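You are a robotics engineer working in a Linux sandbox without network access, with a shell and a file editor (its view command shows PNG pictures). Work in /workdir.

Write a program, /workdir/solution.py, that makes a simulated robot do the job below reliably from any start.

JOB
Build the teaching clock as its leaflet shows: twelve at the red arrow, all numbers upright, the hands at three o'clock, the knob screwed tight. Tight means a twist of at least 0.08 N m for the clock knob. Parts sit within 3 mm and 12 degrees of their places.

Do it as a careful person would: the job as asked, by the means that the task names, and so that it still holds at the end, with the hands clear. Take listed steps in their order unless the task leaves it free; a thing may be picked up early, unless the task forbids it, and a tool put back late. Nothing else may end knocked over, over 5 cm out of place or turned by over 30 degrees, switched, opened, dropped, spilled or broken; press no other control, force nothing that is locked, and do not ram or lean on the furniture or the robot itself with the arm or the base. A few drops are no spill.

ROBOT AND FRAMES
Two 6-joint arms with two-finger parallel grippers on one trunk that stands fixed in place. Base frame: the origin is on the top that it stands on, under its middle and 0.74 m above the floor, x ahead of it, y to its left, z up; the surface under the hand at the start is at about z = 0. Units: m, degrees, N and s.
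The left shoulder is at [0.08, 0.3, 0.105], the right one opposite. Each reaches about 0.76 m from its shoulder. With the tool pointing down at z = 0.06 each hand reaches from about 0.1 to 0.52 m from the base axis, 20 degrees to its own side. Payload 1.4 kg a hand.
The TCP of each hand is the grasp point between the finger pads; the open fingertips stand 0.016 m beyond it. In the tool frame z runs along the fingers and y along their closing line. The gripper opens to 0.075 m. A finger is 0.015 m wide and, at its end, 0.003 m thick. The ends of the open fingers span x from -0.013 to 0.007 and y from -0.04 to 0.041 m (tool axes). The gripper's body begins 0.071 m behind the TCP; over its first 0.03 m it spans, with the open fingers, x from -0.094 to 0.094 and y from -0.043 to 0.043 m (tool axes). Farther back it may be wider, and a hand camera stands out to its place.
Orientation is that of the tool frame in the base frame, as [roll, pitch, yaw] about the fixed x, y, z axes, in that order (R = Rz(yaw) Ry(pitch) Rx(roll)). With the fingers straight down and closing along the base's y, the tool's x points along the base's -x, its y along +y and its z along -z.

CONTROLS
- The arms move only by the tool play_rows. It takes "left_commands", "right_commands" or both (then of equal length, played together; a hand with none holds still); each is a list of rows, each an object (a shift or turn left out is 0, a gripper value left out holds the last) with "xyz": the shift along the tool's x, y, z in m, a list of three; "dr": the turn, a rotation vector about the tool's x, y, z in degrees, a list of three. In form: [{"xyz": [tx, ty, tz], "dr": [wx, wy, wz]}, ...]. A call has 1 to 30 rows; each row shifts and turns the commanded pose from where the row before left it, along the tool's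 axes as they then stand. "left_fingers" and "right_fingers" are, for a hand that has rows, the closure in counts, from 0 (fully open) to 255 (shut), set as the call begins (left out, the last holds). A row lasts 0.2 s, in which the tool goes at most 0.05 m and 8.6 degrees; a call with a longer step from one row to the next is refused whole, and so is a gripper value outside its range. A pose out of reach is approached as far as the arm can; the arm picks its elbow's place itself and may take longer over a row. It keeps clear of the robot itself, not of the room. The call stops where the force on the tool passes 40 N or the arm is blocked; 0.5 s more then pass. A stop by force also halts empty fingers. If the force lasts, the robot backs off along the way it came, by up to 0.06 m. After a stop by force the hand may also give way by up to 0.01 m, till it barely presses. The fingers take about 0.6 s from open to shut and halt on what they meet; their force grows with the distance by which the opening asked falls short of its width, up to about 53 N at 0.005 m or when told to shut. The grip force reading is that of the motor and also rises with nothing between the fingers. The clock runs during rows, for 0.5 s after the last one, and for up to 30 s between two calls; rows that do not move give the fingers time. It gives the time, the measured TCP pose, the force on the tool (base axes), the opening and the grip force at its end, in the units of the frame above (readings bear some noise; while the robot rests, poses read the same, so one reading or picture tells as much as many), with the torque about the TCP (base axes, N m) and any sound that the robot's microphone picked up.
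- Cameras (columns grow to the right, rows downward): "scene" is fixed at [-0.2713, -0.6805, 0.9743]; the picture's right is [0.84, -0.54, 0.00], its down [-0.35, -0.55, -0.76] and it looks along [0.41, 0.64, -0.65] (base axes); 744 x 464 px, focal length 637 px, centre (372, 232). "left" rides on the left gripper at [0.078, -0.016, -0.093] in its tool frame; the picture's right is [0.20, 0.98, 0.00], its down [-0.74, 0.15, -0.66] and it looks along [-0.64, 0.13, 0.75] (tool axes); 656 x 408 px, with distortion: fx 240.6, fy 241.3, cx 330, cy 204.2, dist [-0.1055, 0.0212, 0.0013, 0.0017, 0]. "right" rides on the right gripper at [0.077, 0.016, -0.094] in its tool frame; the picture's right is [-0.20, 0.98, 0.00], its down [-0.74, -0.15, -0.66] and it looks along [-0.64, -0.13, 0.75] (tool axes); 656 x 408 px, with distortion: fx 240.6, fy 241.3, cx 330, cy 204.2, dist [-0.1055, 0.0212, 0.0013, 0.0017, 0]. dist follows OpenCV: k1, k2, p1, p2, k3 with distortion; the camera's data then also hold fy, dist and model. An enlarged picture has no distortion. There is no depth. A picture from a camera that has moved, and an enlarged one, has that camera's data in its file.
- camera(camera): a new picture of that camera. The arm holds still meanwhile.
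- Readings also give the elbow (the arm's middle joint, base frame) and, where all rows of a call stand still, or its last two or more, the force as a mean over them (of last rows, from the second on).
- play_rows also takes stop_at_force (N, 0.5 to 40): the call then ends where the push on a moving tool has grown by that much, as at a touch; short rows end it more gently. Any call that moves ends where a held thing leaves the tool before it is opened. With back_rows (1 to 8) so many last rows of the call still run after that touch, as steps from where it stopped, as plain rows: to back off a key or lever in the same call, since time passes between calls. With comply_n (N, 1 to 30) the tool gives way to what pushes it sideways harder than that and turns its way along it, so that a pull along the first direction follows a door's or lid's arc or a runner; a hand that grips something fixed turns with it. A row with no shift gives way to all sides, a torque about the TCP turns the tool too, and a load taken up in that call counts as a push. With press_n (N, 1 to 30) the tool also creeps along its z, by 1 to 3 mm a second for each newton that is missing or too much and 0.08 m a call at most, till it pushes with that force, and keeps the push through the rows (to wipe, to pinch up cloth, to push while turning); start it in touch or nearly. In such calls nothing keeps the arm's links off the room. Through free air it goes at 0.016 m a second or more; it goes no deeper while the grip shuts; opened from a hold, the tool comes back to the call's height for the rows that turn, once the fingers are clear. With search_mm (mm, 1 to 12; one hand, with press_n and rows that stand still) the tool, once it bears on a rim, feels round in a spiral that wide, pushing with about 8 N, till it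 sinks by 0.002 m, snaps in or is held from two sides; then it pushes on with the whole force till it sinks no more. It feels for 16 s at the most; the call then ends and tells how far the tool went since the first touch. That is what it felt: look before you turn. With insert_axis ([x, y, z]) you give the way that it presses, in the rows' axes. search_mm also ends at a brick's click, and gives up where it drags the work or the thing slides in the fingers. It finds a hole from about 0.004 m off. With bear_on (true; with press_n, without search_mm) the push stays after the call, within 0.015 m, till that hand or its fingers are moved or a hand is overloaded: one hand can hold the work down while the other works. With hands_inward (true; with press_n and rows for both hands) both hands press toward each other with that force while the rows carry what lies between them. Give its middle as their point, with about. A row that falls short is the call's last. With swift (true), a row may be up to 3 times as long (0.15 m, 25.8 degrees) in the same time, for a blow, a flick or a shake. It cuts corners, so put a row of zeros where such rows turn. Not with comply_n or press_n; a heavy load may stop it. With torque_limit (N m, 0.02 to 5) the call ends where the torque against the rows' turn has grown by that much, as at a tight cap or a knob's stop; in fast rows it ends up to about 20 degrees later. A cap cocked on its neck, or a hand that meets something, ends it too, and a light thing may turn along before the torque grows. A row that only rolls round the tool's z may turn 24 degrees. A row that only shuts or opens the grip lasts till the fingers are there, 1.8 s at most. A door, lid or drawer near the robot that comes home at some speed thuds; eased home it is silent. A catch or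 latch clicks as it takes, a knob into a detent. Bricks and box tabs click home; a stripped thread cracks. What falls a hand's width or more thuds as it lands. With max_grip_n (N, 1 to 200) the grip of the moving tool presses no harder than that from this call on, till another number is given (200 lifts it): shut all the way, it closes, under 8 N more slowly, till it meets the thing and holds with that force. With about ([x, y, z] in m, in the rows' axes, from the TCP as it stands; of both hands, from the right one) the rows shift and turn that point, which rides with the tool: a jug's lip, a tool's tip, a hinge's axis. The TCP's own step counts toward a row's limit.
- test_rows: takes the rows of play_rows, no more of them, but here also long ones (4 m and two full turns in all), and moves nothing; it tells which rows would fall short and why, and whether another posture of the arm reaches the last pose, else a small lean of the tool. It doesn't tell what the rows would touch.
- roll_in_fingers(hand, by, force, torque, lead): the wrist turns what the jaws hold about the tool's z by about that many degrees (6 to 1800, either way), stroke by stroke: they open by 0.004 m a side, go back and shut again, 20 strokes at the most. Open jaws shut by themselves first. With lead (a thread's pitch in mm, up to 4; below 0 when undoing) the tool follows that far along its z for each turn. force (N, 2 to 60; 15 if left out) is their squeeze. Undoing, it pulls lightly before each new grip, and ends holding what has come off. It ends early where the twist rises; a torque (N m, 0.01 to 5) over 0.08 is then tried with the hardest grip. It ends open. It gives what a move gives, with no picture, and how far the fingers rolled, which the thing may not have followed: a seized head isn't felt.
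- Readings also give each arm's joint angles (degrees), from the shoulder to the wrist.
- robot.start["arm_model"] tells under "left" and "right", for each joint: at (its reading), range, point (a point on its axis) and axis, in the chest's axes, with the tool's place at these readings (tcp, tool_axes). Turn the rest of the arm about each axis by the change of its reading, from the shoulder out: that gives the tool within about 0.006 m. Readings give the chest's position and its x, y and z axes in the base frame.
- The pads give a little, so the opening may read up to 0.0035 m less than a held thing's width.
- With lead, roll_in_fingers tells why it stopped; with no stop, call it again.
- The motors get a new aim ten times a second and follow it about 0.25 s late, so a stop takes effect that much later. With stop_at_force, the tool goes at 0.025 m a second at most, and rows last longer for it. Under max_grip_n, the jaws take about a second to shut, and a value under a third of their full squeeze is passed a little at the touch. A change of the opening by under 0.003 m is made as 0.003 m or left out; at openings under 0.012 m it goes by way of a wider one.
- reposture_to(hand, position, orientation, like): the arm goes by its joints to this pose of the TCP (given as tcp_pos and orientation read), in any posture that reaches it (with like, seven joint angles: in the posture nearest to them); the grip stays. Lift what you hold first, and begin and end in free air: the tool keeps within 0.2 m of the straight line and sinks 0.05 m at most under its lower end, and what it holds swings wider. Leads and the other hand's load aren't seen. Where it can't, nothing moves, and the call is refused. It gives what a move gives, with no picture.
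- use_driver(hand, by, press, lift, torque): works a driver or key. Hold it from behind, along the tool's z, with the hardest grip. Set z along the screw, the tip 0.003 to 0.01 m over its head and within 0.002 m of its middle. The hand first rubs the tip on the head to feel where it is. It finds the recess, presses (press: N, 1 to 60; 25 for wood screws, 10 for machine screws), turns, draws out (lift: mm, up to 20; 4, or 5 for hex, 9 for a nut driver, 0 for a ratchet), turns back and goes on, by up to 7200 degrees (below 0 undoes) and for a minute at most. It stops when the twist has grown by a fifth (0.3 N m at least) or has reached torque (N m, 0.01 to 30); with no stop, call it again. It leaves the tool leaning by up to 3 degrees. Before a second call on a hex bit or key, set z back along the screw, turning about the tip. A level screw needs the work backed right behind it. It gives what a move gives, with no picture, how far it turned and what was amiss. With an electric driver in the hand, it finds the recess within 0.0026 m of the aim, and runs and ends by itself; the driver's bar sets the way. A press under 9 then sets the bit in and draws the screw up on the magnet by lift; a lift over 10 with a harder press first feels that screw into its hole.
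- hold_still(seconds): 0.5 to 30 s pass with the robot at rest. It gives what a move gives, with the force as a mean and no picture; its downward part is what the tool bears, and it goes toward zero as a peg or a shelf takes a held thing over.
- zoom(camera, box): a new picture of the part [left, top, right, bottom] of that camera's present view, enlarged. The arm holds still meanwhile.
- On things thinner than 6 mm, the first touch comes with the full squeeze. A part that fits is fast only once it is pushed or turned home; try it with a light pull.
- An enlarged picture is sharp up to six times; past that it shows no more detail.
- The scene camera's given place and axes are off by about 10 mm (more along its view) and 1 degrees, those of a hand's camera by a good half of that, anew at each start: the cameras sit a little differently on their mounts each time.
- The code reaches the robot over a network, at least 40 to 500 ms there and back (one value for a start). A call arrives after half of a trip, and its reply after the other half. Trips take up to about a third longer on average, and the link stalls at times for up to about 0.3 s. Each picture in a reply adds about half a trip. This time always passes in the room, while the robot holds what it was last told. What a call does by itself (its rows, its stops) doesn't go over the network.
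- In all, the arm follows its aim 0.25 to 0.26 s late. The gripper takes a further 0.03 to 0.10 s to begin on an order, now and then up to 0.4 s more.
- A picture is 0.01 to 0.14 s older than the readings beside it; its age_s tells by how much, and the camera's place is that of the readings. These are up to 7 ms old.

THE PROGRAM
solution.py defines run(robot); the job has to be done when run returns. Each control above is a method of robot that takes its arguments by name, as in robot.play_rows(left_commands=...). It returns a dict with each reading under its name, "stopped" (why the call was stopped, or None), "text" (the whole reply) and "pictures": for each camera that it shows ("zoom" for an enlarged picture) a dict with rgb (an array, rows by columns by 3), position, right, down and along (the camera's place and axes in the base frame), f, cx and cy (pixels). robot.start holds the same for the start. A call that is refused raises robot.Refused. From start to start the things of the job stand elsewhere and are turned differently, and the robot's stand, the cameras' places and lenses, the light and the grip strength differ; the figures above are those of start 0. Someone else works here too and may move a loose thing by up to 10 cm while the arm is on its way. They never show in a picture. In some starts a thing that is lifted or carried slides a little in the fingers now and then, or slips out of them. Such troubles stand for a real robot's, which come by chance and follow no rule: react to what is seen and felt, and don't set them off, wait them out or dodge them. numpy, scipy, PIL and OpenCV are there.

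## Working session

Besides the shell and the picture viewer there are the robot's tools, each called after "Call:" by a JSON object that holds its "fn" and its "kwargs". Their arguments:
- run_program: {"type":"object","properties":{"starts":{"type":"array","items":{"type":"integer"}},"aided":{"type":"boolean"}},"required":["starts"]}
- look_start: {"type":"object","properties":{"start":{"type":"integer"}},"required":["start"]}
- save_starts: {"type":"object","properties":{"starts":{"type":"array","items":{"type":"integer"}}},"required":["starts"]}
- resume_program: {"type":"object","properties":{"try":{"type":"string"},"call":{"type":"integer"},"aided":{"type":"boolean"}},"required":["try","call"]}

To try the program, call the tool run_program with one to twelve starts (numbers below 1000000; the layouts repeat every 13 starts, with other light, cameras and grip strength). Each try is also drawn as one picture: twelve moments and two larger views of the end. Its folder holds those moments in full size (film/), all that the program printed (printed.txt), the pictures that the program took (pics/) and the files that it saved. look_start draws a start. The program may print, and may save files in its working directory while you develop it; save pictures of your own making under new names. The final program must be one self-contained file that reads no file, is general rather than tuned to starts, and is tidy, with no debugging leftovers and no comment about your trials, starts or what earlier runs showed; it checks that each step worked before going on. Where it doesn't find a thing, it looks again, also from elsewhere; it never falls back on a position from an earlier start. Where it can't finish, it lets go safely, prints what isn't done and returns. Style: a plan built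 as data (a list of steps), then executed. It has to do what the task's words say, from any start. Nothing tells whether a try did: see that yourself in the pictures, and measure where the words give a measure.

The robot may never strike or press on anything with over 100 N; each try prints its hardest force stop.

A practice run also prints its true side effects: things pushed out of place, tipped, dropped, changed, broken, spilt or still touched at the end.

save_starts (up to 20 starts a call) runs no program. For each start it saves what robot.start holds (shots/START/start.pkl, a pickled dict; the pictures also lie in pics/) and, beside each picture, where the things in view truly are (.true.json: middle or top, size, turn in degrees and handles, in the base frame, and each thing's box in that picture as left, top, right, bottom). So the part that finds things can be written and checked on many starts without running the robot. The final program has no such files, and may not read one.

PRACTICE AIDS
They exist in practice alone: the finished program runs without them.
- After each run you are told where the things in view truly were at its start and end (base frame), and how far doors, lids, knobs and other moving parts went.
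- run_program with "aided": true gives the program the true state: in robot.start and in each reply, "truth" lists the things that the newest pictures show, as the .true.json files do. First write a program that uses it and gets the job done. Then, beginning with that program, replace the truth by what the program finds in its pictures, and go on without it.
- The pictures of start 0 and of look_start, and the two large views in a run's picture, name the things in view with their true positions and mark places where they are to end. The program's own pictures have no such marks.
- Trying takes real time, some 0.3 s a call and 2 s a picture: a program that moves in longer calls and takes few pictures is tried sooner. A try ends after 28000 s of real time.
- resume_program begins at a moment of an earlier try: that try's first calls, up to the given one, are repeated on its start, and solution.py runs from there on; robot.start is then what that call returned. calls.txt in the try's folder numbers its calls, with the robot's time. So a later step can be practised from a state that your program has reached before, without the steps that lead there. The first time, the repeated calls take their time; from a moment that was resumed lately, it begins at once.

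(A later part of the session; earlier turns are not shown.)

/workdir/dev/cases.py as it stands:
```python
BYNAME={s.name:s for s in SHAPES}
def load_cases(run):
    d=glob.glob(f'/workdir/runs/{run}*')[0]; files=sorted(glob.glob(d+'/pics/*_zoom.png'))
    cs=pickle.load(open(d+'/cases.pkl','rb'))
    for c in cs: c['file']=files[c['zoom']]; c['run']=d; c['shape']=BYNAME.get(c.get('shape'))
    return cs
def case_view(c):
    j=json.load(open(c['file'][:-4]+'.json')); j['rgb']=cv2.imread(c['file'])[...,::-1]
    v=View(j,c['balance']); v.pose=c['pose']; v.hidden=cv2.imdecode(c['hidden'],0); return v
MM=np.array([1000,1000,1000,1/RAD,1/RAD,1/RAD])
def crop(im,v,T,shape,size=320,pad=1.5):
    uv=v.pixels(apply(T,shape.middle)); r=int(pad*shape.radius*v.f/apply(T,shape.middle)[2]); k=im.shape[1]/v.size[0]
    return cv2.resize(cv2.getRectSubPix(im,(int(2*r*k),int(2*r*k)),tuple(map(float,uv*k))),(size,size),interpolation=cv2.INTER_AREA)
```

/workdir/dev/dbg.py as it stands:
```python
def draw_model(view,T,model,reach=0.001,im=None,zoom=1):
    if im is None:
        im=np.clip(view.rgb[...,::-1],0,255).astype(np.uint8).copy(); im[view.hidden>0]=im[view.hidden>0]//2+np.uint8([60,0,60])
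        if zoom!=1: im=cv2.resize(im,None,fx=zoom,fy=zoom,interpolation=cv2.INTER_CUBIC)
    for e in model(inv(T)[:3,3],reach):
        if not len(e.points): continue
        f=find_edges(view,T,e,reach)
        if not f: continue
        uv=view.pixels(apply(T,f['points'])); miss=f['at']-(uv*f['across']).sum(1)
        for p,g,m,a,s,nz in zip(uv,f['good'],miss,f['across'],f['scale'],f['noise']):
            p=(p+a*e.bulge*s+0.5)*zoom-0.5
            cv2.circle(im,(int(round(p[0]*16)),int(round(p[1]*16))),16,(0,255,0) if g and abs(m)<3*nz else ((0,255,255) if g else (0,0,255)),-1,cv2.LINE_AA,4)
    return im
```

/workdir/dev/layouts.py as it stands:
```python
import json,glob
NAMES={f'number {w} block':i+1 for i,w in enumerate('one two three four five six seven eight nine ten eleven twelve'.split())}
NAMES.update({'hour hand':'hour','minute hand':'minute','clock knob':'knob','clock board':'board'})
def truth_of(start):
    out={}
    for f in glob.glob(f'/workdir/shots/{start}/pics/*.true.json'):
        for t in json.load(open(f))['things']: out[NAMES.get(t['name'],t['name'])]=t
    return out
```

```bash
cd /workdir; cat src/15_body.py src/20_kit.py src/60_hand.py src/65_planner.py src/70_grips.py
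```

```text
# ---------------------------------------------------------------------------
# The robot's body as balls: x, y, z and radius
# ---------------------------------------------------------------------------

def balls(start, end, radius, count):
    return lift(np.linspace(start, end, count), radius)


LINK_BALLS = [
    np.array([(0.015, 0, 0, 0.055)]),
    np.vstack([balls((0, 0, 0.06), (0, 0, 0.19), 0.038, 4), (0, 0, 0.25, 0.055)]),
    np.vstack([(-0.04, 0, 0.02, 0.052), balls((-0.06, 0, 0.07), (-0.06, 0, 0.2), 0.036, 4),
               (-0.06, 0, 0.245, 0.045)]),
    np.array([(0, 0, 0, 0.042), (0.0, 0, 0.04, 0.04), (-0.05, 0, 0.074, 0.036)]),
    np.array([(0, 0, 0, 0.042), (0, 0, 0.045, 0.04)]),
]
HAND_BALLS = np.vstack([
    balls((-0.044, -0.04, -0.092), (-0.044, 0.04, -0.092), 0.024, 3),
    balls((-0.078, -0.045, -0.085), (-0.078, 0.045, -0.085), 0.018, 4),
    balls((-0.01, -0.045, -0.085), (-0.01, 0.045, -0.085), 0.018, 4),
    balls((0.02, 0, -0.11), (0.055, 0, -0.11), 0.018, 2),
    balls((0.082, -0.016, -0.099), (0.082, 0.016, -0.099), 0.021, 2),
])
FINGER_BALLS = np.array([
    (0.0, 0.0012, 0.0135, 0.0035), (-0.006, 0.0012, 0.0135, 0.0035), (-0.011, 0.002, 0.007, 0.0035),
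    (0.0, 0.002, 0.007, 0.004), (-0.002, 0.002, -0.001, 0.005), (-0.013, 0.002, -0.001, 0.005),
    (-0.003, 0.003, -0.013, 0.008), (-0.02, 0.002, -0.011, 0.007), (-0.004, 0.008, -0.03, 0.011),
    (-0.024, 0.002, -0.03, 0.01), (-0.005, 0.012, -0.053, 0.016), (-0.031, 0.003, -0.055, 0.015),
])
MAST_BALLS = np.vstack([(0, 0, 0.01, 0.045), (0, 0, 0.055, 0.033),
                        balls((0, 0, 0.08), (-0.16, 0, 0.54), 0.024, 16),
                        balls((-0.16, 0, 0.54), (-0.16, 0, 0.66), 0.03, 4),
                        balls((-0.12, -0.025, 0.66), (-0.12, 0.025, 0.66), 0.045, 2)])


def foot_balls(side):
    x, y, _ = mount_of(side)
    return np.vstack([(x, y, 0.03, 0.05), balls((x, y - 0.075, -0.02), (x, y + 0.075, -0.02), 0.042, 5)])


def hand_balls(opening):
    finger = FINGER_BALLS + (0, opening / 2, 0, 0)
    return np.vstack([HAND_BALLS, finger, finger * (1, -1, 1, 1)])


def placed(T, local):
    """Balls carried by frames T, which may be many."""
    centres = local[:, :3] @ np.swapaxes(T[..., :3, :3], -1, -2) + T[..., None, :3, 3]
    return lift(centres, local[:, 3])


def gaps(these, those):
    """For each of these balls, the distance to the nearest of those."""
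    square = (these[..., :3] ** 2).sum(-1)[..., None] + (those[..., :3] ** 2).sum(-1)[..., None, :] \
        - 2 * these[..., :3] @ np.swapaxes(those[..., :3], -1, -2)
    return (np.sqrt(np.maximum(square, 0)) - those[..., None, :, 3]).min(-1) - these[..., 3]


# ---------------------------------------------------------------------------
# The kit, as its leaflet shows it. Twelve o'clock is +y in every part's frame.
# ---------------------------------------------------------------------------

BOARD_RADIUS, BOARD_TOP, BOARD_BEVEL = 0.1248, 0.018, 0.0012
DIAL_RADIUS, DIAL_TOP = 0.068, 0.0183
POCKET_RING, POCKET_FLOOR, POCKET_PLAY = 0.095, 0.009, 0.00065
POST_TOP = 0.049
ARROW = np.array([(0.0, 0.0638), (-0.0108, 0.0421), (0.0108, 0.0421)])


def ellipse(a, b, count=48):
    return heading(np.arange(count) * 2 * np.pi / count) * (a, b)


def box(a, b):
    return np.array([(a, b), (-a, b), (-a, -b), (a, -b)])


def edge_normals(outline):
    along = unit(np.roll(outline, -1, 0) - outline)
    return along[:, ::-1] * (1, -1)


def grown(outline, by):
    """The anticlockwise polygon with every side moved outward."""
    after = edge_normals(outline)
    before = np.roll(after, 1, 0)
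    return outline + by * (after + before) / (1 + (after * before).sum(1))[:, None]


def samples(outline, spacing, inset=0.0):
    """Points spread along a closed polygon, with the outward normal at each."""
    ends = np.roll(outline, -1, 0)
    length = norm(ends - outline)
    total = np.concatenate([[0], np.cumsum(length)])
    count = max(int(total[-1] / spacing), 4)
    at = (np.arange(count) + 0.5) * total[-1] / count
    side = np.searchsorted(total, at) - 1
    run = at - total[side]
    keep = (length[side] < 4 * inset) | ((run > inset) & (run < length[side] - inset))
    points = outline[side] + (ends - outline)[side] * (run / length[side])[:, None]
    return points[keep], edge_normals(outline)[side][keep]


OUTLINES = {
    "diamond": ellipse(0.0175, 0.0215, 4),
    "circle": ellipse(0.0165, 0.0165),
    "square": box(0.0145, 0.0145),
    "oblong": box(0.012, 0.018),
    "hexagon": ellipse(0.018, 0.018, 6),
    "oval": ellipse(0.0195, 0.0135),
}
BLOCK_SHAPES = ["diamond", "circle", "square", "oblong", "hexagon", "oval",
                "circle", "diamond", "oblong", "hexagon", "oval", "square"]
BLOCK_COLOURS = ["red", "orange", "yellow", "green", "blue", "purple"] * 2


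def pocket_centre(number):
    return POCKET_RING * heading(np.pi / 2 - number * np.pi / 6)


# ---------------------------------------------------------------------------
# One arm with its gripper and camera
# ---------------------------------------------------------------------------

ROW_SHIFT, ROW_TURN, MAX_ROWS = 0.04, 7.5 * RAD, 30
JOINT_MARGIN = 3 * RAD
MIN_BEND = 22 * RAD
TRAIL_GAIN = 0.2  # the share of the arm's trailing that the next move makes up for


class Trouble(Exception):
    """A step did not go as planned."""


def usable(q):
    return (joint_margin(q) > JOINT_MARGIN) & (q[..., 2] > MIN_BEND)


def between(a, b, count):
    return a + (b - a) * np.linspace(0, 1, count + 1)[:, None]


def joint_path(corners, pitch=RAD):
    legs = [between(a, b, int(abs(b - a).max() / pitch) + 1)[1:] for a, b in zip(corners, corners[1:])]
    return np.vstack([corners[0]] + legs)


def straight(start, end, count=24):
    """Poses along the straight line between two poses."""
    share = np.linspace(0, 1, count + 1)[:, None]
    turned = Rotation.from_rotvec(share * rotvec(end[:3, :3] @ start[:3, :3].T)).as_matrix()
    return frame(turned @ start[:3, :3], between(start[:3, 3], end[:3, 3], count))


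def rows_between(poses):
    return [{"xyz": step[:3].tolist(), "dr": (step[3:] / RAD).tolist()}
            for step in step_of(inv(poses[:-1]) @ poses[1:])]


def rows_through(poses, pace):
    """Rows that lead along the poses, each at most pace times the longest allowed."""
    steps = step_of(inv(poses[:-1]) @ poses[1:])
    effort = np.maximum(norm(steps[:, :3]) / ROW_SHIFT, norm(steps[:, 3:]) / ROW_TURN) / pace
    spent = np.concatenate([[0], np.cumsum(effort + 1e-9)])
    marks = np.interp(np.linspace(0, spent[-1], int(spent[-1]) + 2), spent, np.arange(len(poses)))
    index = np.minimum(marks.astype(int), len(steps) - 1)
    return rows_between(poses[index] @ nudge(steps[index] * (marks - index)[:, None]))


class Camera:
    """Takes enlarged pictures of given places and keeps their colours true."""

    def __init__(self, robot, name, calibration):
        self.robot, self.name, self.calibration = robot, name, calibration
        self.lens = robot.start["pictures"][name]
        self.balance = white_balance(View(self.lens))
        self.calibrated = False

    def raw_pixels(self, local):
        x = local[..., :2] / np.maximum(local[..., 2:], 0.01)
        k1, k2 = self.lens.get("dist", (0, 0))[:2]
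        r2 = np.minimum((x ** 2).sum(-1, keepdims=True), 4)
        return self.lens["f"] * x * (1 + k1 * r2 + k2 * r2 ** 2) + (self.lens["cx"], self.lens["cy"])

    def in_sight(self, local, border=0.0):
        size = np.array(self.lens["rgb"].shape[1::-1])
        return (abs(self.raw_pixels(local) / size - 0.5) < 0.5 - border).all(-1) & (local[..., 2] > 0.03)

    def snap(self, points=None):
        size = np.array(self.lens["rgb"].shape[1::-1])
        middle, share = size / 2, 1.0
        if points is not None:
            uv = np.clip(self.raw_pixels(apply(inv(self.eye), points)), 0, size)
            middle, share = (uv.min(0) + uv.max(0)) / 2, np.clip((np.ptp(uv, axis=0) / size).max(), 1 / 6, 1)
        half = share * size / 2
        middle = np.clip(middle, half, size - half)
        reply = self.robot.zoom(camera=self.name, box=[int(round(v)) for v in (*(middle - half), *(middle + half))])
        view = View(reply["pictures"]["zoom"], self.balance)
        view.camera = self
        self.place(view)
        return view


class SceneCamera(Camera):
    def __init__(self, robot, calibration):
        super().__init__(robot, "scene", calibration)
        self.given = View(self.lens).given
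        self.grip = np.eye(4)

    @property
    def doubt(self):
        """By what angle its rays may be off."""
        return 0.005 if self.calibrated else 0.018

    @property
    def eye(self):
        return self.given @ nudge(self.calibration.errors("scene"))

    def anchor_pose(self, view, state=None):
        return self.given @ nudge(self.calibration.errors("scene", state))

    def place(self, view):
        view.pose = self.eye


class Hand(Camera):
    def __init__(self, robot, side, calibration):
        super().__init__(robot, side, calibration)
        self.read(robot.start)
        self.aim = self.reading
        self.mount = inv(self.reading) @ View(self.lens).given
        self.grip = inv(self.mount)
        self.fingers_known = False
        self.parked = False
        self.load = None

    def read(self, reply):
        self.reply = reply
        angles = Rotation.from_euler("xyz", reply[f"{self.name}_orientation"], degrees=True)
        self.reading = frame(angles.as_matrix(), reply[f"{self.name}_tcp_pos"])
        self.q = inverse(self.name, self.reading)
        if np.isnan(self.q).any():
            self.q = np.delete(reply[f"{self.name}_joint angles"], 2) * RAD
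        self.opening = reply[f"{self.name}_grip_width"]
        self.force = np.array(reply[f"{self.name}_ft_force"])

    def real(self, q):
        return true_tool(self.name, q, self.calibration.errors(self.name))

    def solve(self, T):
        return readings_for(self.name, T, self.calibration.errors(self.name))

    def turret_toward(self, point):
        x, y, _ = point - mount_of(self.name)
        return -SIDES[self.name] * np.arctan2(y, x)

    @property
    def pose(self):
        return self.real(self.q)

    @property
    def doubt(self):
        return 0.015 if self.calibrated else 0.08

    @property
    def eye(self):
        return self.pose @ inv(self.grip)

    def anchor_pose(self, view, state=None):
        return true_tool(self.name, view.q, self.calibration.errors(self.name, state))

    def place(self, view):
        if not hasattr(view, "q"):
            q = inverse(self.name, view.given @ inv(self.mount))
            view.q = self.q = self.q if np.isnan(q).any() else q
            view.opening = self.opening
        view.pose = self.real(view.q) @ inv(self.grip)

    def body(self, q, opening=None):
        """Balls of the arm's links, and of the gripper, at readings q."""
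        errors = self.calibration.errors(self.name)
        frames = [foot_error(self.name, errors) @ T for T in links(self.name, bent(q, errors))]
        arm = np.concatenate([placed(T, local) for T, local in zip(frames, LINK_BALLS)], -2)
        tool = frames[-1] @ nudge(errors[15:])
        return arm, placed(tool, hand_balls(self.opening if opening is None else opening)), tool

    def play(self, rows, opening=None, **options):
        """Plays the rows and tells why they were cut short, if they were."""
        self.parked = False
        if opening is not None:
            options[f"{self.name}_fingers"] = int(round(255 * (1 - np.clip(opening / FULL_OPENING, 0, 1))))
        for first in range(0, len(rows), MAX_ROWS):
            part = rows[first:first + MAX_ROWS]
            self.read(self.robot.play_rows(**{f"{self.name}_commands": part}, **options))
            if self.reply["stopped"] or "out of reach" in self.reply["text"]:
                self.aim = self.reading
                return self.reply["stopped"] or "out of reach"
            for row in part:
                self.aim = self.aim @ nudge(np.concatenate([row["xyz"], np.multiply(row["dr"], RAD)]))
        self.aim = self.aim @ nudge(TRAIL_GAIN * step_of(inv(self.aim) @ self.reading))
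        return None

    def wait(self, count, **options):
        return self.play([{"xyz": [0, 0, 0], "dr": [0, 0, 0]}] * count, **options)

    def press(self, force, **options):
        """Creeps straight down until the tool pushes with that force."""
        self.wait(2, press_n=force, insert_axis=(-self.pose[2, :3]).tolist(), **options)
        self.aim = self.reading

    def poses_along(self, corners):
        poses = forward(self.name, joint_path(corners))
        poses[0] = self.aim
        return poses

    def accepts(self, corners):
        """Whether the robot itself finds nothing against the joint lines through the corners."""
        poses = self.poses_along(corners)
        rows = rows_between(poses[np.linspace(0, len(poses) - 1, MAX_ROWS + 1).astype(int)])
        return "fall short" not in self.robot.test_rows(**{f"{self.name}_commands": rows})["text"]

    def follow(self, corners, pace=1.0, **options):
        """Goes by joint lines through the corners."""
        return self.play(rows_through(self.poses_along(corners), pace), **options)

    def glide(self, poses, pace, **options):
        """Moves in straight lines through these true poses."""
        marks = [self.aim]
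        for T in poses:
            q = self.solve(T)
            marks.append(forward(self.name, q) if joint_margin(q) > 0 else self.reading @ inv(self.pose) @ T)
        rows = [row for a, b in zip(marks, marks[1:]) for row in rows_through(straight(a, b), pace)]
        return self.play(rows, **options)

    def rise(self, height, **options):
        return self.glide([shifted(self.pose, dz=height)], 0.4, **options)

    def reach(self, T, tolerance, pace=0.4, **options):
        """Moves straight to T until the readings show the tool there."""
        for _ in range(3):
            stopped = self.glide([T], pace, **options)
            if stopped:
                raise Trouble(f"the {self.name} arm was stopped: {stopped}")
            miss = step_of(inv(self.pose) @ T)
            if norm(miss[:3]) < tolerance and norm(miss[3:]) < 15 * tolerance:
                return
        if norm(miss[:3]) > tolerance + 0.004:
            raise Trouble(f"the {self.name} hand does not get to its goal")


# ---------------------------------------------------------------------------
# Paths that touch nothing
# ---------------------------------------------------------------------------

SAFE = np.array([0.03, 0.02, 0.02, 0.08])  # to the room, to the robot itself, to low things, to the table
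WIDENING = np.array([0.05, 0.05, 0.25, 0.4])  # how these gaps grow along the way out of a tight place
JOINT_COST = np.array([1.5, 1.3, 1.0, 0.6, 0.6, 0.5])


def load_balls(shape):
    """Balls that fill a part, in its own frame."""
    radius = min(shape.height / 2, 0.006)
    rim = shape.rim[::5] - (radius - shape.rounding) * shape.normals[::5]
    return lift(np.vstack([lift(rim, z) for z in {radius, shape.height - radius}]), radius + 0.001)


def guarded_foot(side):
    """The foot, with the room that the robot's own guard keeps round it."""
    spheres = foot_balls(side)
    spheres[0, 3] += 0.028
    spheres[1:, 3] += 0.012
    return spheres


class Space:
    """The free space of one arm, as things stand."""

    def __init__(self, hand, other, room, solids, opening=None, load=None):
        self.hand, self.room, self.solids, self.opening = hand, room, solids, opening
        self.load = np.zeros((0, 4)) if load is None else load
        self.fixed = np.vstack([MAST_BALLS[:12] + (0, 0, 0, 0.008), guarded_foot(other.name)])
        self.other = np.vstack(other.body(other.q, FULL_OPENING)[:2]) + (0, 0, 0, 0.025)

    def gaps(self, q, ignore_other=False):
        """Least distances to the room, to the robot itself, to low things and to the table."""
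        valid = np.isfinite(q).all(-1)
        arm, grip, tool = self.hand.body(np.nan_to_num(q), self.opening)
        every = np.concatenate([arm[..., 1:, :], grip, placed(tool, self.load)], -2)
        bulk = arm.shape[-2] - 1 + len(HAND_BALLS)
        robot = self.fixed if ignore_other else np.vstack([self.fixed, self.other])
        to_robot = np.min([gaps(every, robot).min(-1), gaps(grip, guarded_foot(self.hand.name)).min(-1),
                           gaps(grip, arm[..., :9, :]).min(-1) + 0.015], 0)
        height = every[..., 2] - every[..., 3]
        to_things = np.full(height.shape, 0.05)
        to_things[height < 0.11] = solid_gaps(every[height < 0.11], self.solids)
        to_things[..., :bulk] = np.minimum(to_things[..., :bulk], height[..., :bulk]) - 0.004
        found = np.stack([self.room.gaps(every).min(-1), to_robot, to_things.min(-1), height.min(-1)], -1)
        return np.where(valid[..., None], found, -1.0)

    def is_free(self, q, share=1.0):
        return usable(q) & (self.gaps(q) > share * SAFE).all(-1)

    def waypoints(self, q):
        """Postures above this one and drawn in toward the arm's foot."""
        hand = self.hand
        T = hand.real(q)
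        inward = unit(lift((mount_of(hand.name) - T[:3, 3])[:2], 0))
        moves = [(0, 0.03), (0, 0.06), (0.03, 0.04), (0.08, 0.06), (0.15, 0.08), (0.08, 0.0), (-0.06, 0.05)]
        near = hand.solve(np.array([shifted(T, *(back * inward + (0, 0, up))) for back, up in moves]))
        raised = q + RAD * np.array([(0, -10, 0, 0, 0, 0), (0, -15, 0, 15, 0, 0), (0, -30, 15, 5, 0, 0)])
        drawn = np.array([(q[0], shoulder * RAD, elbow * RAD, 80 * RAD, np.pi / 2, q[5])
                          for shoulder, elbow in ((-15, 105), (5, 75))])
        return np.vstack([near, raised, drawn])

    def path(self, start, goal, random):
        """Corners of a free joint path, or None. Near its ends it may be as tight as they are."""
        ends = np.array([start, goal])
        end_gaps = self.gaps(ends) - 0.002
        end_points = forward(self.hand.name, ends)[:, :3, 3]

        def clear(q, share):
            away = norm(forward(self.hand.name, q)[:, None, :3, 3] - end_points)
            allowed = end_gaps + np.maximum(away - 0.01, 0)[..., None] * WIDENING
            return (self.gaps(q) >= np.minimum(allowed.min(1), share * SAFE)).all(-1)

        extra = np.vstack([self.waypoints(start), self.waypoints(goal)])
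        for share, count in ((1.0, 0), (1.0, 60), (0.5, 200)):
            nodes = np.vstack([extra, travel_postures(random, count, ends)])
            nodes = nodes[usable(nodes)]
            nodes = np.vstack([ends, nodes[clear(nodes, share)]])
            cost = (abs(nodes[:, None] - nodes) * JOINT_COST).max(-1) + 0.15
            checked = set()
            for _ in range(150):
                before = dijkstra(cost, indices=1, return_predecessors=True)[1]
                if before[0] < 0:
                    break
                route = [0]
                while route[-1] != 1:
                    route.append(before[route[-1]])
                for a, b in zip(route, route[1:]):
                    if (a, b) not in checked and not clear(joint_path(nodes[[a, b]], 2 * RAD), share).all():
                        cost[a, b] = cost[b, a] = np.inf
                        break
                    checked.add((a, b))
                else:
                    return nodes[route]
        return None


def travel_postures(random, count, ends):
    """Random postures with the hand high and pointing more or less down."""
    low, high = ends.min(0), ends.max(0)
    q = random.uniform((low[0] - 0.5, -0.6, 0.8, 0.6, 1.2, low[5] - 0.5),
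                       (high[0] + 0.5, 0.9, 2.3, 1.5, 1.95, high[5] + 0.5), (count, 6))
    return q[abs(q[:, 1:4].sum(1) - 2.8) < 0.7]


# ---------------------------------------------------------------------------
# Ways to hold a part
# ---------------------------------------------------------------------------

PAD = np.array([-0.003, 0.0, 0.011])
TIP_CORNERS = np.array([(0.0032, 0, FINGER_END), (-0.0083, 0, FINGER_END), (-0.0285, 0, -0.01)])
LEANS = RAD * np.array([0, 10, -10, 20, -20, 28, -30, 35, 42, -42])
HOVER = 0.035
GRIP_PLAY, RELEASE_PLAY = 0.016, 0.007


class Grip:
    """A pose of the tool in a part's frame, the width that it closes on, and how much it is disliked."""

    def __init__(self, pose, width, cost):
        self.pose, self.width, self.cost = pose, width, cost


def is_upright(T):
    return tilt_of(T) < 20 * RAD


def levelled(T):
    return flat(T[0, 3], T[1, 3], yaw_of(T), T[2, 3]) if is_upright(T) else T


def closing_lines(shape):
    """Directions across the part along which the fingers can close, each with its cost."""
    outline = shape.outlines[0]
    if shape in POINTERS:
        return [(angle * RAD, abs(angle) / 20) for angle in (-8, 0, 8)]
    if shape.is_round:
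        return [(angle * RAD, 0.0) for angle in range(0, 180, 15)]
    if len(outline) > 8:
        return [(np.pi / 2, 0.0), (0.0, 0.8)]
    return [(np.arctan2(y, x), 0.0) for x, y in edge_normals(outline)[:len(outline) // 2]]


def grip_at(point, yaw, lean, lowest, pad=PAD):
    """The tool's pose with its pads over point and the fingers' ends at the height lowest."""
    T = tool_pose((0, 0, 0), yaw, lean)
    return shifted(T, *(point - apply(T, pad)[:2]), lowest - apply(T, TIP_CORNERS)[:, 2].min())


def knob_grip(lean):
    return grip_at(np.zeros(2), 0.0, lean, 0.0045, PAD * (0, 1, 1))


def grips_of(shape, T=np.eye(4)):
    """Ways to take a part that rests at T."""
    heights = apply(T, shape.corners)[:, 2]
    if not is_upright(T):
        point, lowest = apply(T, shape.middle)[:2], heights.min() + max(np.ptp(heights) / 2 - 0.006, 0.001)
    else:
        point, lowest = T[:2, 3], T[2, 3] + (0.012 if shape in BLOCKS else 0.001)
    found = []
    for angle, cost in closing_lines(shape):
        x, y, z = T[:3, :2] @ heading(angle)
        width = np.ptp(shape.outlines[0] @ heading(angle))
        for side in (np.pi / 2, -np.pi / 2) if abs(z) < 0.25 else ():
            for lean in LEANS:
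                if shape is KNOB and is_upright(T):
                    pose = flat(0, 0, angle + side) @ knob_grip(lean)
                else:
                    pose = inv(T) @ grip_at(point, np.arctan2(y, x) + side, lean, lowest)
                found.append(Grip(pose, width, cost + (lean / (22 * RAD)) ** 2 + 4 * abs(z)))
    return found


def best_leans(held):
    """The leans of the tool in the order in which they leave the held part upright, with its tilts."""
    tilts = np.arccos(np.clip((tool_pose(np.zeros(3), 0.0, LEANS) @ held)[:, 2, 2], -1, 1))
    order = np.argsort(tilts)
    return LEANS[order], tilts[order]


def shun_cost(hand, q, shunned):
    """A penalty for postures near those in which something went wrong."""
    return sum(4 * np.exp(-(norm(q - failed) / 0.2) ** 2) for side, failed in shunned if side == hand.name)


def posture_cost(space, poses, shunned=()):
    """How awkward it is to work at each of these tool poses from above; infinite where it can't be done."""
    q = space.hand.solve(poses)
    above = space.hand.solve(flat(0, 0, 0, HOVER) @ poses)
    cost = np.full(len(poses), np.inf)
    good = usable(q) & usable(above) & (abs(q - above).max(-1) < 0.7)
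    if good.any():
        q, above = q[good], above[good]
        gap = np.minimum(space.gaps(q, ignore_other=True), space.gaps(above, ignore_other=True))
        least, ample = np.array([0.006, 0.005, 0.0005, -0.004]), np.array([0.04, 0.03, 0.005, -0.002])
        tight = np.clip((ample - gap) / (ample - least), 0, None)
        cramped = np.clip(1 - np.minimum(joint_margin(q), joint_margin(above)) / (12 * RAD), 0, 1)
        stretched = np.clip((55 * RAD - above[:, 2]) / (25 * RAD), 0, 1.5)
        tried = shun_cost(space.hand, q, shunned)
        cost[good] = np.where((tight < 1).all(-1), tight ** 2 @ (4, 3, 2, 1) + cramped + stretched + tried, np.inf)
    return cost
```

```bash
cd /workdir; cat src/10_geometry.py src/50_room.py; cat dev/rec.py dev/build.py
```

```text
import copy
from typing import Callable, NamedTuple

import cv2
import numpy as np
from scipy import ndimage
from scipy.sparse.csgraph import dijkstra
from scipy.spatial.transform import Rotation

# ---------------------------------------------------------------------------
# Frames
# ---------------------------------------------------------------------------

RAD = np.pi / 180


def turn(axis, angle):
    """Rotation matrices about x (0), y (1) or z (2); angle may be an array."""
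    c, s = np.cos(angle), np.sin(angle)
    i, j = (axis + 1) % 3, (axis + 2) % 3
    R = np.zeros(np.shape(angle) + (3, 3))
    R[..., axis, axis] = 1
    R[..., i, i] = R[..., j, j] = c
    R[..., i, j], R[..., j, i] = -s, s
    return R


def frame(R=np.eye(3), p=(0, 0, 0)):
    R, p = np.asarray(R), np.asarray(p)
    T = np.zeros(np.broadcast_shapes(R.shape[:-2], p.shape[:-1]) + (4, 4))
    T[..., :3, :3], T[..., :3, 3], T[..., 3, 3] = R, p, 1
    return T


def flat(x, y, yaw=0.0, z=0.0):
    return frame(turn(2, yaw), (x, y, z))


def inv(T):
    Rt = np.swapaxes(T[..., :3, :3], -1, -2)
    return frame(Rt, -(Rt @ T[..., :3, 3:])[..., 0])


def apply(T, points):
    return np.asarray(points) @ T[:3, :3].T + T[:3, 3]


def rotvec(R):
    return Rotation.from_matrix(R).as_rotvec()


def nudge(step):
    """Frame of a shift (first three) and a rotation vector (last three)."""
    return frame(Rotation.from_rotvec(step[..., 3:]).as_matrix(), step[..., :3])


def step_of(T):
    return np.concatenate([T[..., :3, 3], rotvec(T[..., :3, :3])], -1)


def shifted(T, dx=0.0, dy=0.0, dz=0.0):
    return frame(T[:3, :3], T[:3, 3] + (dx, dy, dz))


def yaw_of(T):
    return np.arctan2(T[1, 0] - T[0, 1], T[0, 0] + T[1, 1])


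def tilt_of(T):
    return np.arccos(np.clip(T[2, 2], -1, 1))


def wrap(angle):
    return (angle + np.pi) % (2 * np.pi) - np.pi


def heading(angle):
    return np.stack([np.cos(angle), np.sin(angle)], -1)


def lift(xy, z):
    xy = np.asarray(xy, float)
    return np.concatenate([xy, np.broadcast_to(z, xy.shape[:-1])[..., None]], -1)


def norm(v):
    return np.linalg.norm(v, axis=-1)


def unit(v):
    return v / np.maximum(norm(v), 1e-12)[..., None]


def tool_pose(point, yaw, lean=0.0):
    """Fingers down at point, the camera looking along yaw; lean tips them that way."""
    R = turn(2, yaw) @ turn(1, np.pi - np.asarray(lean))
    return frame(R, point)


# ---------------------------------------------------------------------------
# Arm kinematics
# ---------------------------------------------------------------------------

SIDES = {"left": 1, "right": -1}
JOINT_RANGE = RAD * np.array([[-148, 173], [-88, 118], [2, 175], [-88, 88], [2, 178], [-118, 118]])
MOUNT = np.array([0.06, 0.3, 0.105])
SHOULDER, UPPER_ARM, FOREARM, ELBOW_CRANK, WRIST = 0.02, 0.264, 0.245, 0.06, 0.074
TCP_OFFSET = np.array([0.044, 0.0, 0.1663])


def mount_of(side):
    return MOUNT * (1, SIDES[side], 1)


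def links(side, q):
    """Frames of turret, upper arm, forearm, wrist, wrist pivot and tool at joint angles q."""
    s, q = SIDES[side], np.asarray(q)
    turret = frame(turn(2, -s * q[..., 0]), mount_of(side))
    upper = turret @ frame(turn(1, q[..., 1]), (SHOULDER, 0, 0))
    fore = upper @ frame(turn(1, q[..., 2]), (0, 0, UPPER_ARM))
    wrist = fore @ frame(turn(1, q[..., 3]), (-ELBOW_CRANK, 0, FOREARM))
    pivot = wrist @ frame(turn(0, -s * (q[..., 4] - np.pi / 2)), (0, 0, WRIST))
    tool = pivot @ frame(turn(2, -s * q[..., 5])) @ frame(p=TCP_OFFSET)
    return turret, upper, fore, wrist, pivot, tool


def forward(side, q):
    return links(side, q)[-1]


def inverse(side, T):
    """Joint angles for tool poses T; NaN where the arm is too short."""
    s, R = SIDES[side], T[..., :3, :3]
    pivot = T[..., :3, 3] - R @ TCP_OFFSET - mount_of(side)
    azimuth = np.arctan2(pivot[..., 1], pivot[..., 0])
    local = turn(2, -azimuth) @ R
    pitch = np.arctan2(local[..., 0, 2], local[..., 2, 2]) % (2 * np.pi)
    swing = -np.arcsin(np.clip(local[..., 1, 2], -1, 1))
    rest = turn(0, -swing) @ turn(1, -pitch) @ local
    roll = np.arctan2(rest[..., 1, 0], rest[..., 0, 0])
    out = np.hypot(pivot[..., 0], pivot[..., 1]) - SHOULDER - WRIST * np.sin(pitch)
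    up = pivot[..., 2] - WRIST * np.cos(pitch)
    fore = np.hypot(FOREARM, ELBOW_CRANK)
    cosine = (out ** 2 + up ** 2 - UPPER_ARM ** 2 - fore ** 2) / (2 * UPPER_ARM * fore)
    bend = np.arccos(np.where(abs(cosine) <= 1, cosine, np.nan))
    shoulder = np.arctan2(out, up) - np.arctan2(fore * np.sin(bend), UPPER_ARM + fore * cosine)
    elbow = bend + np.arctan2(ELBOW_CRANK, FOREARM)
    return np.stack([-s * azimuth, shoulder, elbow, pitch - shoulder - elbow,
                     np.pi / 2 - s * swing, -s * roll], -1)


def joint_margin(q):
    """Distance to the nearest joint stop; negative when out of range or reach."""
    margin = np.minimum(q - JOINT_RANGE[:, 0], JOINT_RANGE[:, 1] - q).min(-1)
    return np.nan_to_num(margin, nan=-1.0)


# ---------------------------------------------------------------------------
# What the arms have to keep clear of
# ---------------------------------------------------------------------------

FACES = 24
MAP_CELL, MAP_SPAN = 0.01, np.array([(-0.4, -1.0), (1.1, 1.1)])
MAP = np.stack(np.meshgrid(*[np.arange(a, b, MAP_CELL) for a, b in MAP_SPAN.T], indexing="ij"), -1)
LOWEST, TALLEST = 0.04, 0.28  # of the things that the room's map holds, walls aside


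def cell_of(point):
    return tuple(np.clip((point[:2] - MAP_SPAN[0]) / MAP_CELL + 0.5, 0, np.array(MAP.shape[:2]) - 1).astype(int))


def solid(corners, normals):
    """Planes that enclose the corners and face along the normals."""
    normals = np.resize(normals, (FACES + 1, 3))
    return lift(normals, -(corners @ normals.T).max(0))


def standing_solid(corners):
    """The upright prism round these corners."""
    outline = corners[cv2.convexHull(np.float32(1e3 * corners[:, :2]), returnPoints=False)[:, 0], :2]
    normals = edge_normals(outline)
    longest = np.argsort(-norm(outline - np.roll(outline, -1, 0)))[:8]
    around = heading(np.arange(FACES - 8) * 2 * np.pi / (FACES - 8))
    return solid(corners, np.vstack([(0, 0, 1), lift(around, 0), lift(normals[longest], 0)]))


def board_solids(board):
    rim = lift(heading(np.arange(FACES) * 2 * np.pi / FACES), 0)
    return [solid(apply(board, prism(ellipse(radius, radius), 0, top)), np.vstack([(0, 0, 1), rim]))
            for radius, top in ((BOARD_RADIUS, BOARD_TOP), (0.004, POST_TOP))]


def solid_gaps(spheres, solids):
    if not len(solids):
        return np.ones(spheres.shape[:-1])
    planes = np.vstack(solids)
    depth = spheres[..., :3] @ planes[:, :3].T + planes[:, 3]
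    return depth.reshape(spheres.shape[:-1] + (len(solids), FACES + 1)).max(-1).min(-1) - spheres[..., 3]


def large_patches(mask, share):
    labels, _ = ndimage.label(cv2.morphologyEx(np.uint8(mask), cv2.MORPH_OPEN, np.ones((3, 3), np.uint8)))
    sizes = np.bincount(labels.ravel())
    sizes[0] = 0
    return (sizes > share * mask.size)[labels]


def bare_table(view):
    """Where the picture shows the table, which is a colder grey than walls and paper."""
    smooth = cv2.GaussianBlur(view.rgb, (0, 0), 1.5)
    warm, green = np.moveaxis(tint(smooth) @ np.array([(0.857, -0.515), (0.515, 0.857)]), -1, 0)
    dull = (view.hidden == 0) & (abs(green) < 0.025) & (smooth.mean(-1) > 0.45 * TABLE_GREY)
    cold = warm[dull & (abs(warm) < 0.012)]
    usual = np.clip(np.median(cold), -0.006, 0.003) if cold.size else 0.0
    return dull & (warm < usual + 0.011) & (warm > usual - 0.025)


def open_ground(view, bare):
    """The bare table, with the small things that lie on it and, from afar, the floor."""
    labels, _ = ndimage.label(~bare & (view.hidden == 0))
    ground = bare.copy()
    for index, window in enumerate(ndimage.find_objects(labels), 1):
        ends = np.array([(w.start, w.stop) for w in window[::-1]]).T
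        if np.ptp(ends, axis=0).max() < 0.1 * view.scale(view.ground(ends.mean(0), 0)):
            ground[window] |= labels[window] == index
    if view.pose[2, 3] > 0.7:
        floor = large_patches(likeness(tint(view.rgb), "orange") + woodness(view.rgb) > 0.8, 0.03)
        ground |= cv2.dilate(np.uint8(floor), np.ones((9, 9), np.uint8)) > view.hidden
        return large_patches(ground, 0.005)
    return large_patches(ground, 0.06)


class Room:
    """How high things can stand at most: no higher than the lowest ray that passed on to open ground."""

    def __init__(self, bodies):
        """bodies are balls within which the room is known to be free."""
        self.views = []
        feet = np.vstack([foot_balls(side) for side in SIDES] + [MAST_BALLS[:1]])
        from_feet = (norm(MAP[..., None, :] - feet[:, :2]) - feet[:, 3]).min(-1)
        under = norm(MAP[..., None, :] - bodies[:, :2]) < bodies[:, 3]
        self.cleared = from_feet < 0.01
        self.known = self.cleared | under.any(-1)
        self.ceiling = np.where(under, bodies[:, 2] - bodies[:, 3], TALLEST).min(-1).clip(LOWEST, TALLEST)
        self.ceiling[from_feet < 0.07] = 2 * LOWEST
        self.redraw()

    def redraw(self):
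        self.seen, self.height, self.table = self.known.copy(), self.ceiling.copy(), np.zeros(MAP.shape[:2], bool)
        self.distance = None
        for view in self.views:
            view.camera.place(view)
            self.carve(view)

    def take(self, view):
        view.bare = bare_table(view)
        view.inset = cv2.distanceTransform(np.uint8(open_ground(view, view.bare)), cv2.DIST_L2, 3)
        self.views.append(view)
        self.carve(view)

    def carve(self, view):
        def is_open(z):
            local = apply(inv(view.pose), lift(MAP, z))
            uv = view.pixels(local)
            wide = view.read(uv, view.inset) > view.camera.doubt * view.f
            return wide & view.inside(uv) & (local[..., 2] > 0.03) & (view.rays(uv)[..., 2] < -0.25)

        seen = is_open(0.0)
        self.seen |= seen
        self.table |= seen & (view.read(view.project(lift(MAP, 0.0)), np.uint8(view.bare)) > 0)
        self.height[seen] = 0.0
        for z in np.arange(LOWEST, TALLEST, 0.02):
            self.height[is_open(z) & (self.height > z)] = z
        self.distance = None

    def clear(self, point, radius):
        """Notes that nothing tall stands near that point."""
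        near = norm(MAP - point[:2]) < radius
        if (near & ~self.cleared & (self.height > LOWEST)).any():
            self.distance = None
        self.cleared |= near

    @property
    def indoors(self):
        """The walls lie outside the hull of all ground that is known."""
        cells = np.argwhere(self.seen | self.cleared)[:, ::-1].astype(np.int32)
        return cv2.fillConvexPoly(np.zeros(MAP.shape[:2], np.uint8), cv2.convexHull(cells), 1) > 0

    def gaps(self, spheres):
        if self.distance is None:
            tops = np.where(self.indoors, self.height * (self.height > LOWEST) * ~self.cleared, np.inf)
            self.distance = ndimage.distance_transform_edt(np.arange(0, 0.4, MAP_CELL) + 0.001 > tops[..., None])
        cells = np.moveaxis(spheres[..., :3] - (*MAP_SPAN[0], 0), -1, 0) / MAP_CELL
        return MAP_CELL * ndimage.map_coordinates(self.distance, cells, order=1, mode="nearest") - spheres[..., 3]
# ---- development recorder (not part of the final program)
import pickle, time, traceback, functools
np.set_printoptions(suppress=True, linewidth=220, precision=1)
NAMES={f'number {w} block':BLOCKS[i] for i,w in enumerate('one two three four five six seven eight nine ten eleven twelve'.split())}
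NAMES.update({'hour hand':HOUR_HAND,'minute hand':MINUTE_HAND,'clock knob':KNOB,'clock board':'board'})
MM=np.array([1000,1000,1000,1/RAD,1/RAD,1/RAD])
class Recorder:
    def __init__(s,robot):
        s.robot=robot; s.start=robot.start; s.Refused=robot.Refused; s.log=[]; s.truth={}; s.note(robot.start); s.n=0; s.text=[]; s.cases=[]; s.zooms=0
    def note(s,r):
        for t in r.get('truth') or []: s.truth[NAMES.get(t['name'],t['name'])]=t
    def true_pose(s,k):
        t=s.truth[k]; T=flat(*t['centre'][:2],t['yaw']*RAD)
        return T if k=='board' else T@flat(*-k.middle[:2])
    def __getattr__(s,name):
        f=getattr(s.robot,name)
        def call(**k):
            r=f(**k); s.note(r); s.n+=1; s.zooms+=name=='zoom'
            d=dict(r); d['pictures']={c:{a:(cv2.imencode('.jpg',b,[1,98,cv2.IMWRITE_JPEG_SAMPLING_FACTOR,cv2.IMWRITE_JPEG_SAMPLING_FACTOR_444])[1] if 0 else b.shape) if a=='rgb' else b for a,b in p.items()} for c,p in (r.get('pictures') or {}).items()}
            s.log.append((name,k,d))
            if r.get('stopped'): say('STOPPED',r['stopped'])
            elif name!='zoom' and len(r.get('text',''))>0:
                extra=[l for l in r['text'].split('\n') if l.strip() and not l.startswith(('left_','right_','clock','chest','truth')) and 'joints allow' not in l and 'every row' not in l]
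                if extra: say('TEXT',' / '.join(extra)[:300])
            return r
        return call
    def save(s):
        pickle.dump((s.start,s.log),open('log.pkl','wb')); pickle.dump(s.cases,open('cases.pkl','wb')); open('trace.txt','w').write('\n'.join(s.text)+'\n')
REC=None
def say(*a):
    l=f'[{REC.n}] '+' '.join(str(round(float(x),2)) if isinstance(x,(float,np.floating)) else str(x) for x in a); REC.text.append(l)
    if type(REC.robot).__name__=='Dry': print(l)
def spy(cls,name,show):
    f=getattr(cls,name)
    @functools.wraps(f)
    def g(*a,**k):
        r=f(*a,**k)
        try: m=show(r,*a,**k)
        except Exception as e: m=('spy failed',repr(e))
        if m is not None: say(name,*m)
        return r
    setattr(cls,name,g)
def terr(s,T):
    t=REC.truth.get(s)
    if not t: return 'no truth'
    return 'err',(apply(T,s.middle)-t['centre'])*1000,'yaw',round(wrap(yaw_of(T)-t['yaw']*RAD)/RAD),'tilt',round(tilt_of(T)/RAD),t.get('tilt')
spy(Surveyor,'see_board',lambda r,w,v,*a:(v.camera.name,None) if not r else (v.camera.name,'sup',r.support,r.count,'surprise',w.calibration.surprise,'board',w.calibration.errors('board')*[1000,1000,1/RAD]))
spy(Surveyor,'see_load',lambda r,w,v,h,*a,**k:(None,) if not r else ('sup',r.support,'held',step_of(h.load[1]@frame(turn(1,np.pi)))*MM,'open',h.opening*1000))
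spy(Surveyor,'see_part',lambda r,w,v,s,*a:None if r else (s.name,'LOST'))
spy(Surveyor,'note',lambda r,w,s,T:(s.name,*terr(s,T)))
spy(Surveyor,'identify',lambda r,w,v,*a,**k:(v.camera.name,'missing',[s.name for s in SHAPES if s not in w.loose and s not in w.seated],'strangers',[(c,np.round(p[:2]*100).tolist()) for c,p in w.strangers]) if k.get('enlarge',True) else None)
spy(Surveyor,'learn_fingers',lambda r,w,h:(h.name,r,step_of(h.mount@h.grip)*MM) if not h.calibrated else None)
spy(Surveyor,'see_seated',lambda r,w,v,s,b:(s.name,None if r is None else step_of(r)*MM))
spy(Workshop,'look',lambda r,w,c:(c.name,))
spy(Builder,'sight_seat',lambda r,w,h,*a:(None,) if r is None else (step_of(inv(h.load[0].seat)@r)*MM,'F',h.force))
spy(Builder,'plan_strokes',lambda r,w:(r[0].name,180-tilt_of(r[1])/RAD,r[2]/RAD,r[3]/RAD))
spy(Builder,'orbit',lambda r,w,h,s,a,*x,**k:(a/RAD,k,h.reply[h.name+'_wrist_torque']))
spy(Hand,'glide',lambda r,h,P,*a,**k:(h.name,'miss',(h.pose[:3,3]-P[-1][:3,3])*1000,rotvec(h.pose[:3,:3]@P[-1][:3,:3].T)/RAD,'F',h.force))
spy(Hand,'follow',lambda r,h,c,*a,**k:(h.name,len(c),'q',np.round(h.q/RAD),'miss',(h.pose[:3,3]-h.real(c[-1])[:3,3])*1000))

def keep(kind,v,**k):
    REC.cases.append(dict(kind=kind,n=REC.n,zoom=v.zoom,pose=v.pose,hidden=cv2.imencode('.png',v.hidden)[1],balance=v.camera.balance,camera=v.camera.name,**k))
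def before(cls,name,do):
    f=getattr(cls,name)
    def g(*a,**k):
        do(*a,**k); return f(*a,**k)
    setattr(cls,name,g)
spy(Camera,'snap',lambda r,*a:setattr(r,'zoom',REC.zooms-1))
before(Surveyor,'see_load',lambda w,v,h,sunk=0,fresh=False:keep('load',v,fresh=fresh,shape=h.load[0].name,tool=h.grip,held=h.load[1],sunk=sunk))
before(Surveyor,'see_part',lambda w,v,s:keep('part',v,shape=s.name,T=w.loose[s]))
before(Surveyor,'see_board',lambda w,v,*a:keep('board',v,T=w.board,seated=[s.name for s in w.seated]))
before(Surveyor,'see_seated',lambda w,v,s,b:keep('seated',v,shape=s.name,board=b and b.pose,seated=[s.name for s in w.seated]))
before(Room,'take',lambda w,v:keep('look',v))
before(Handler,'pick',lambda w,h,s,g:say('PICK',s.name,h.name,'width',g.width*1000,'cost',g.cost))
before(Handler,'put_down',lambda w,h:say('PUT DOWN',h.load[0].name))
before(Handler,'drag',lambda w,s:say('DRAG',s.name))
_recognise=recognise
def recognise(view,blob,shapes,level=0.0):
    r=_recognise(view,blob,shapes,level)
    keep('recognise',view,colour=blob.colour,middle=blob.middle,level=level,result=r and (r[0],r[1].name,r[2].pose),truth={getattr(k,'name',k):t for k,t in REC.truth.items()})
    say('recognise',blob.colour,blob.middle[:2]*100,r and (r[1].name,round(float(r[0]),2),round(float(r[2].support),2)))
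    return r
_Trouble=Trouble
class Trouble(_Trouble):
    def __init__(s,t): super().__init__(t); say('TROUBLE',t); REC.troubles.append(f'{REC.n}:{t[:60]}')
_attempt=attempt
def attempt(b,step):
    global BUILDER; BUILDER=b
    if not(step.action.__name__=='seat' and step.arguments[0] in b.seated): say('STEP',step.title,'clock',max(h.reply['clock'] for h in b.hands),'cpu',time.process_time())
    if STOP_AT and STOP_AT in step.title: raise StopIteration
    return _attempt(b,step)
STOP_AT=None
_run=run
def run(robot):
    global REC
    REC=Recorder(robot); REC.troubles=[]
    try: _run(REC)
    except StopIteration: finish(BUILDER)
    except Exception:
        say(traceback.format_exc()); print(REC.text[-1][-900:])
    r=BUILDER.room; pickle.dump(dict(height=r.height,indoors=r.indoors,cleared=r.cleared,table=r.table),open('room.pkl','wb'))
    REC.save(); print(REC.n,'calls',REC.zooms,'pics',round(time.process_time()),'cpu;',REC.troubles)
def finish(b):
    bad=[(s.name,)+terr(s,T) for s,T in b.loose.items() if s in REC.truth and (norm(apply(T,s.middle)-REC.truth[s]['centre'])>0.012 or (s is not KNOB and abs(wrap(yaw_of(T)-REC.truth[s]['yaw']*RAD))>0.2))]
    print('missing',[s.name for s in SHAPES if s not in b.loose],'bad',bad,'strangers',[(c,np.round(p[:2]*100).tolist()) for c,p in b.strangers])
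import glob,sys
s=''.join(open(f).read() for f in sorted(glob.glob('/workdir/src/*.py')))
for f in sys.argv[1:]: s+='\n\n'+open(f).read()
compile(s,'solution.py','exec'); open('/workdir/solution.py','w').write(s); print(len(s.splitlines()),'lines')
```

```bash
cd /workdir; cat tmp/k1.py; cat dev/lib.py; cat tmp/lay.py; grep -n "see_seated\|orbit\|TROUBLE" runs/019_start1/trace.txt | tail -50
```

```text
exec(open('/workdir/dev/lib.py').read())
cs=[c for c in load_cases('019_start1') if c['kind']=='seated' and c['shape'] is KNOB]
class R: pass
r=R(); r.start=pickle.load(open('shots/1/start.pkl','rb')); w=Builder(r)
ims=[]
for c in cs:
    v=case_view(c); B=Fit(c['board'],0,0,0,0)
    o=w.see_seated(v,KNOB,B); print(c['n'],step_of(o)*MM, apply(inv(c['board']),np.zeros(3))*1000, step_of(v.pose@c['board'])*MM)
    if c['n'] in (382,389,396,429,435,457,462,477):
        T=c['board']@KNOB.seat@o; ims.append(crop(draw_model(v,T,KNOB.model,zoom=2),v,T,KNOB,380,1.8))
mont(ims,4,'tmp/a.png')
import glob,pickle,sys,json,time,os
for f in sorted(glob.glob('/workdir/src/*.py')): exec(compile(open(f).read(),f,'exec'))
sys.path.insert(0,'/workdir/tmp')
from mont import mont
np.set_printoptions(suppress=True,linewidth=200,precision=3)
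def rpose(r,h): return frame(Rotation.from_euler('xyz',r[h+'_orientation'],degrees=True).as_matrix(), r[h+'_tcp_pos'])
exec(open('/workdir/dev/dbg.py').read())
exec(open('/workdir/dev/layouts.py').read())
def undist(p,k=1.0):
    if 'dist' not in p: return p
    K=np.array([[p['f'],0,p['cx']-.5],[0,p['fy'],p['cy']-.5],[0,0,1]]); K2=K.copy(); K2[1,1]=K2[0,0]=p['f']*k
    q=dict(p); q['rgb']=cv2.undistort(p['rgb'],K,p['dist'],None,K2); q['f']=p['f']*k; del q['dist']; return q
from scipy.optimize import least_squares
exec(open('/workdir/dev/cases.py').read())
exec(open('/workdir/dev/lib.py').read())
for n in (0,1,2,3,4,5,6,7,8,22,10,11,12):
    t=truth_of(n); print(n, ' '.join(f"{str(k)[:6]}({v['centre'][0]*100:.0f},{v['centre'][1]*100:.0f})" for k,v in sorted(t.items(),key=lambda a:str(a[0]).zfill(2))))
428:[310] see_seated block 6 [-0.4 -0.5 -2.1 -0.3  0.1  0.2]
455:[331] see_seated hour hand [ 0.3  0.3  0.4 -3.2  0.1 -0.3]
495:[363] see_seated minute hand [-0.2  0.4  0.4 -7.6 -0.3  0. ]
519:[380] see_seated knob [ 0.  -0.3  3.9  0.1 -0.1  0. ]
524:[382] see_seated knob [-0.6  0.2  2.3  0.   0.   0. ]
526:[386] orbit -160.0 {'torque_limit': 0.1} [0.01, 0.06, 0.07]
527:[388] orbit 159.79 {} [-0.01, -0.01, -0.04]
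529:[389] see_seated knob [ 0.3  0.   3.8 -0.1  0.   0. ]
531:[393] orbit -160.0 {'torque_limit': 0.1} [-0.03, 0.29, 0.04]
532:[395] orbit 159.85 {} [-0.05, 0.0, -0.06]
534:[396] see_seated knob [-0.1 -0.3  2.4  0.   0.  -0. ]
536:[400] orbit -160.0 {'torque_limit': 0.1} [-0.02, -0.09, 0.04]
537:[402] orbit 159.61 {} [0.0, -0.01, -0.05]
539:[403] see_seated knob [0.5 0.1 3.1 0.  0.  0. ]
541:[407] orbit -160.0 {'torque_limit': 0.1} [-0.09, 0.05, 0.08]
542:[409] orbit 159.64 {} [-0.04, -0.02, 0.0]
544:[410] see_seated knob [ 0.9 -0.1  3.4  0.1 -0.   0. ]
546:[414] orbit -160.0 {'torque_limit': 0.1} [-0.02, -0.06, 0.01]
547:[416] orbit 159.67 {} [0.03, 0.05, -0.04]
549:[417] see_seated knob [ 0.7 -0.3  2.6 -0.1  0.1 -0. ]
551:[421] orbit -160.0 {'torque_limit': 0.1} [0.0, 0.19, -0.02]
552:[423] orbit 159.47 {} [0.03, -0.03, -0.05]
554:[424] see_seated knob [ 1.  -0.3  2.8 -0.   0.1 -0. ]
557:[427] orbit -160.0 {'torque_limit': 0.1} [-0.11, 0.05, -0.04]
559:[429] see_seated knob [ 0.3 -0.  -0.1 -0.1 -0.1  0. ]
562:[432] orbit -40.52 {'torque_limit': 0.15} [-0.08, 0.03, -0.11]
563:[434] orbit 127.92 {} [0.01, 0.06, -0.07]
565:[435] see_seated knob [ 0.5 -0.2  1.5 -0.1  0.1 -0. ]
568:[438] orbit -45.0 {'torque_limit': 0.15} [-0.01, 0.0, -0.06]
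570:[440] see_seated knob [ 0.7 -0.1  1.8  0.   0.  -0. ]
573:[443] orbit -45.0 {'torque_limit': 0.15} [0.03, -0.01, -0.08]
575:[445] see_seated knob [ 0.4  0.1  1.3  0.  -0.1 -0. ]
580:[448] see_seated hour hand [ 0.   0.8  0.2 -3.8  0.  -0.6]
581:[448] see_seated minute hand [-0.1  0.5  0.3 -2.4  0.2 -7.4]
585:[453] orbit 7.35 {} [-0.05, -0.04, -0.04]
590:[457] see_seated knob [-0.2 -0.1 -0.  -0.1  0.   0. ]
593:[460] orbit -160.0 {'torque_limit': 0.1} [0.01, 0.04, -0.15]
595:[462] see_seated knob [ 0.7  0.   1.9  0.1 -0.   0. ]
598:[465] orbit -45.0 {'torque_limit': 0.15} [-0.02, -0.03, -0.11]
600:[467] see_seated knob [ 0.6 -0.2  1.7 -0.1  0.  -0. ]
603:[470] orbit -45.0 {'torque_limit': 0.15} [0.02, 0.03, -0.08]
605:[472] see_seated knob [ 0.8 -0.3  2.1 -0.1  0.1 -0. ]
608:[475] orbit -45.0 {'torque_limit': 0.15} [-0.02, 0.08, -0.11]
610:[477] see_seated knob [ 0.9 -0.1  2.2  0.  -0.  -0. ]
613:[480] orbit -45.0 {'torque_limit': 0.15} [0.01, -0.02, -0.08]
615:[482] see_seated knob [ 0.8 -0.2  2.4 -0.1  0.1  0. ]
618:[485] orbit -45.0 {'torque_limit': 0.15} [0.01, -0.02, -0.11]
619:[486] TROUBLE the knob does not come down tight
623:[490] see_seated hour hand [ 0.5  1.1  0.5 -5.8  0.2  0.6]
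624:[490] see_seated minute hand [ 0.2  1.1  0.4 -5.5  0.1 -3.9]
```

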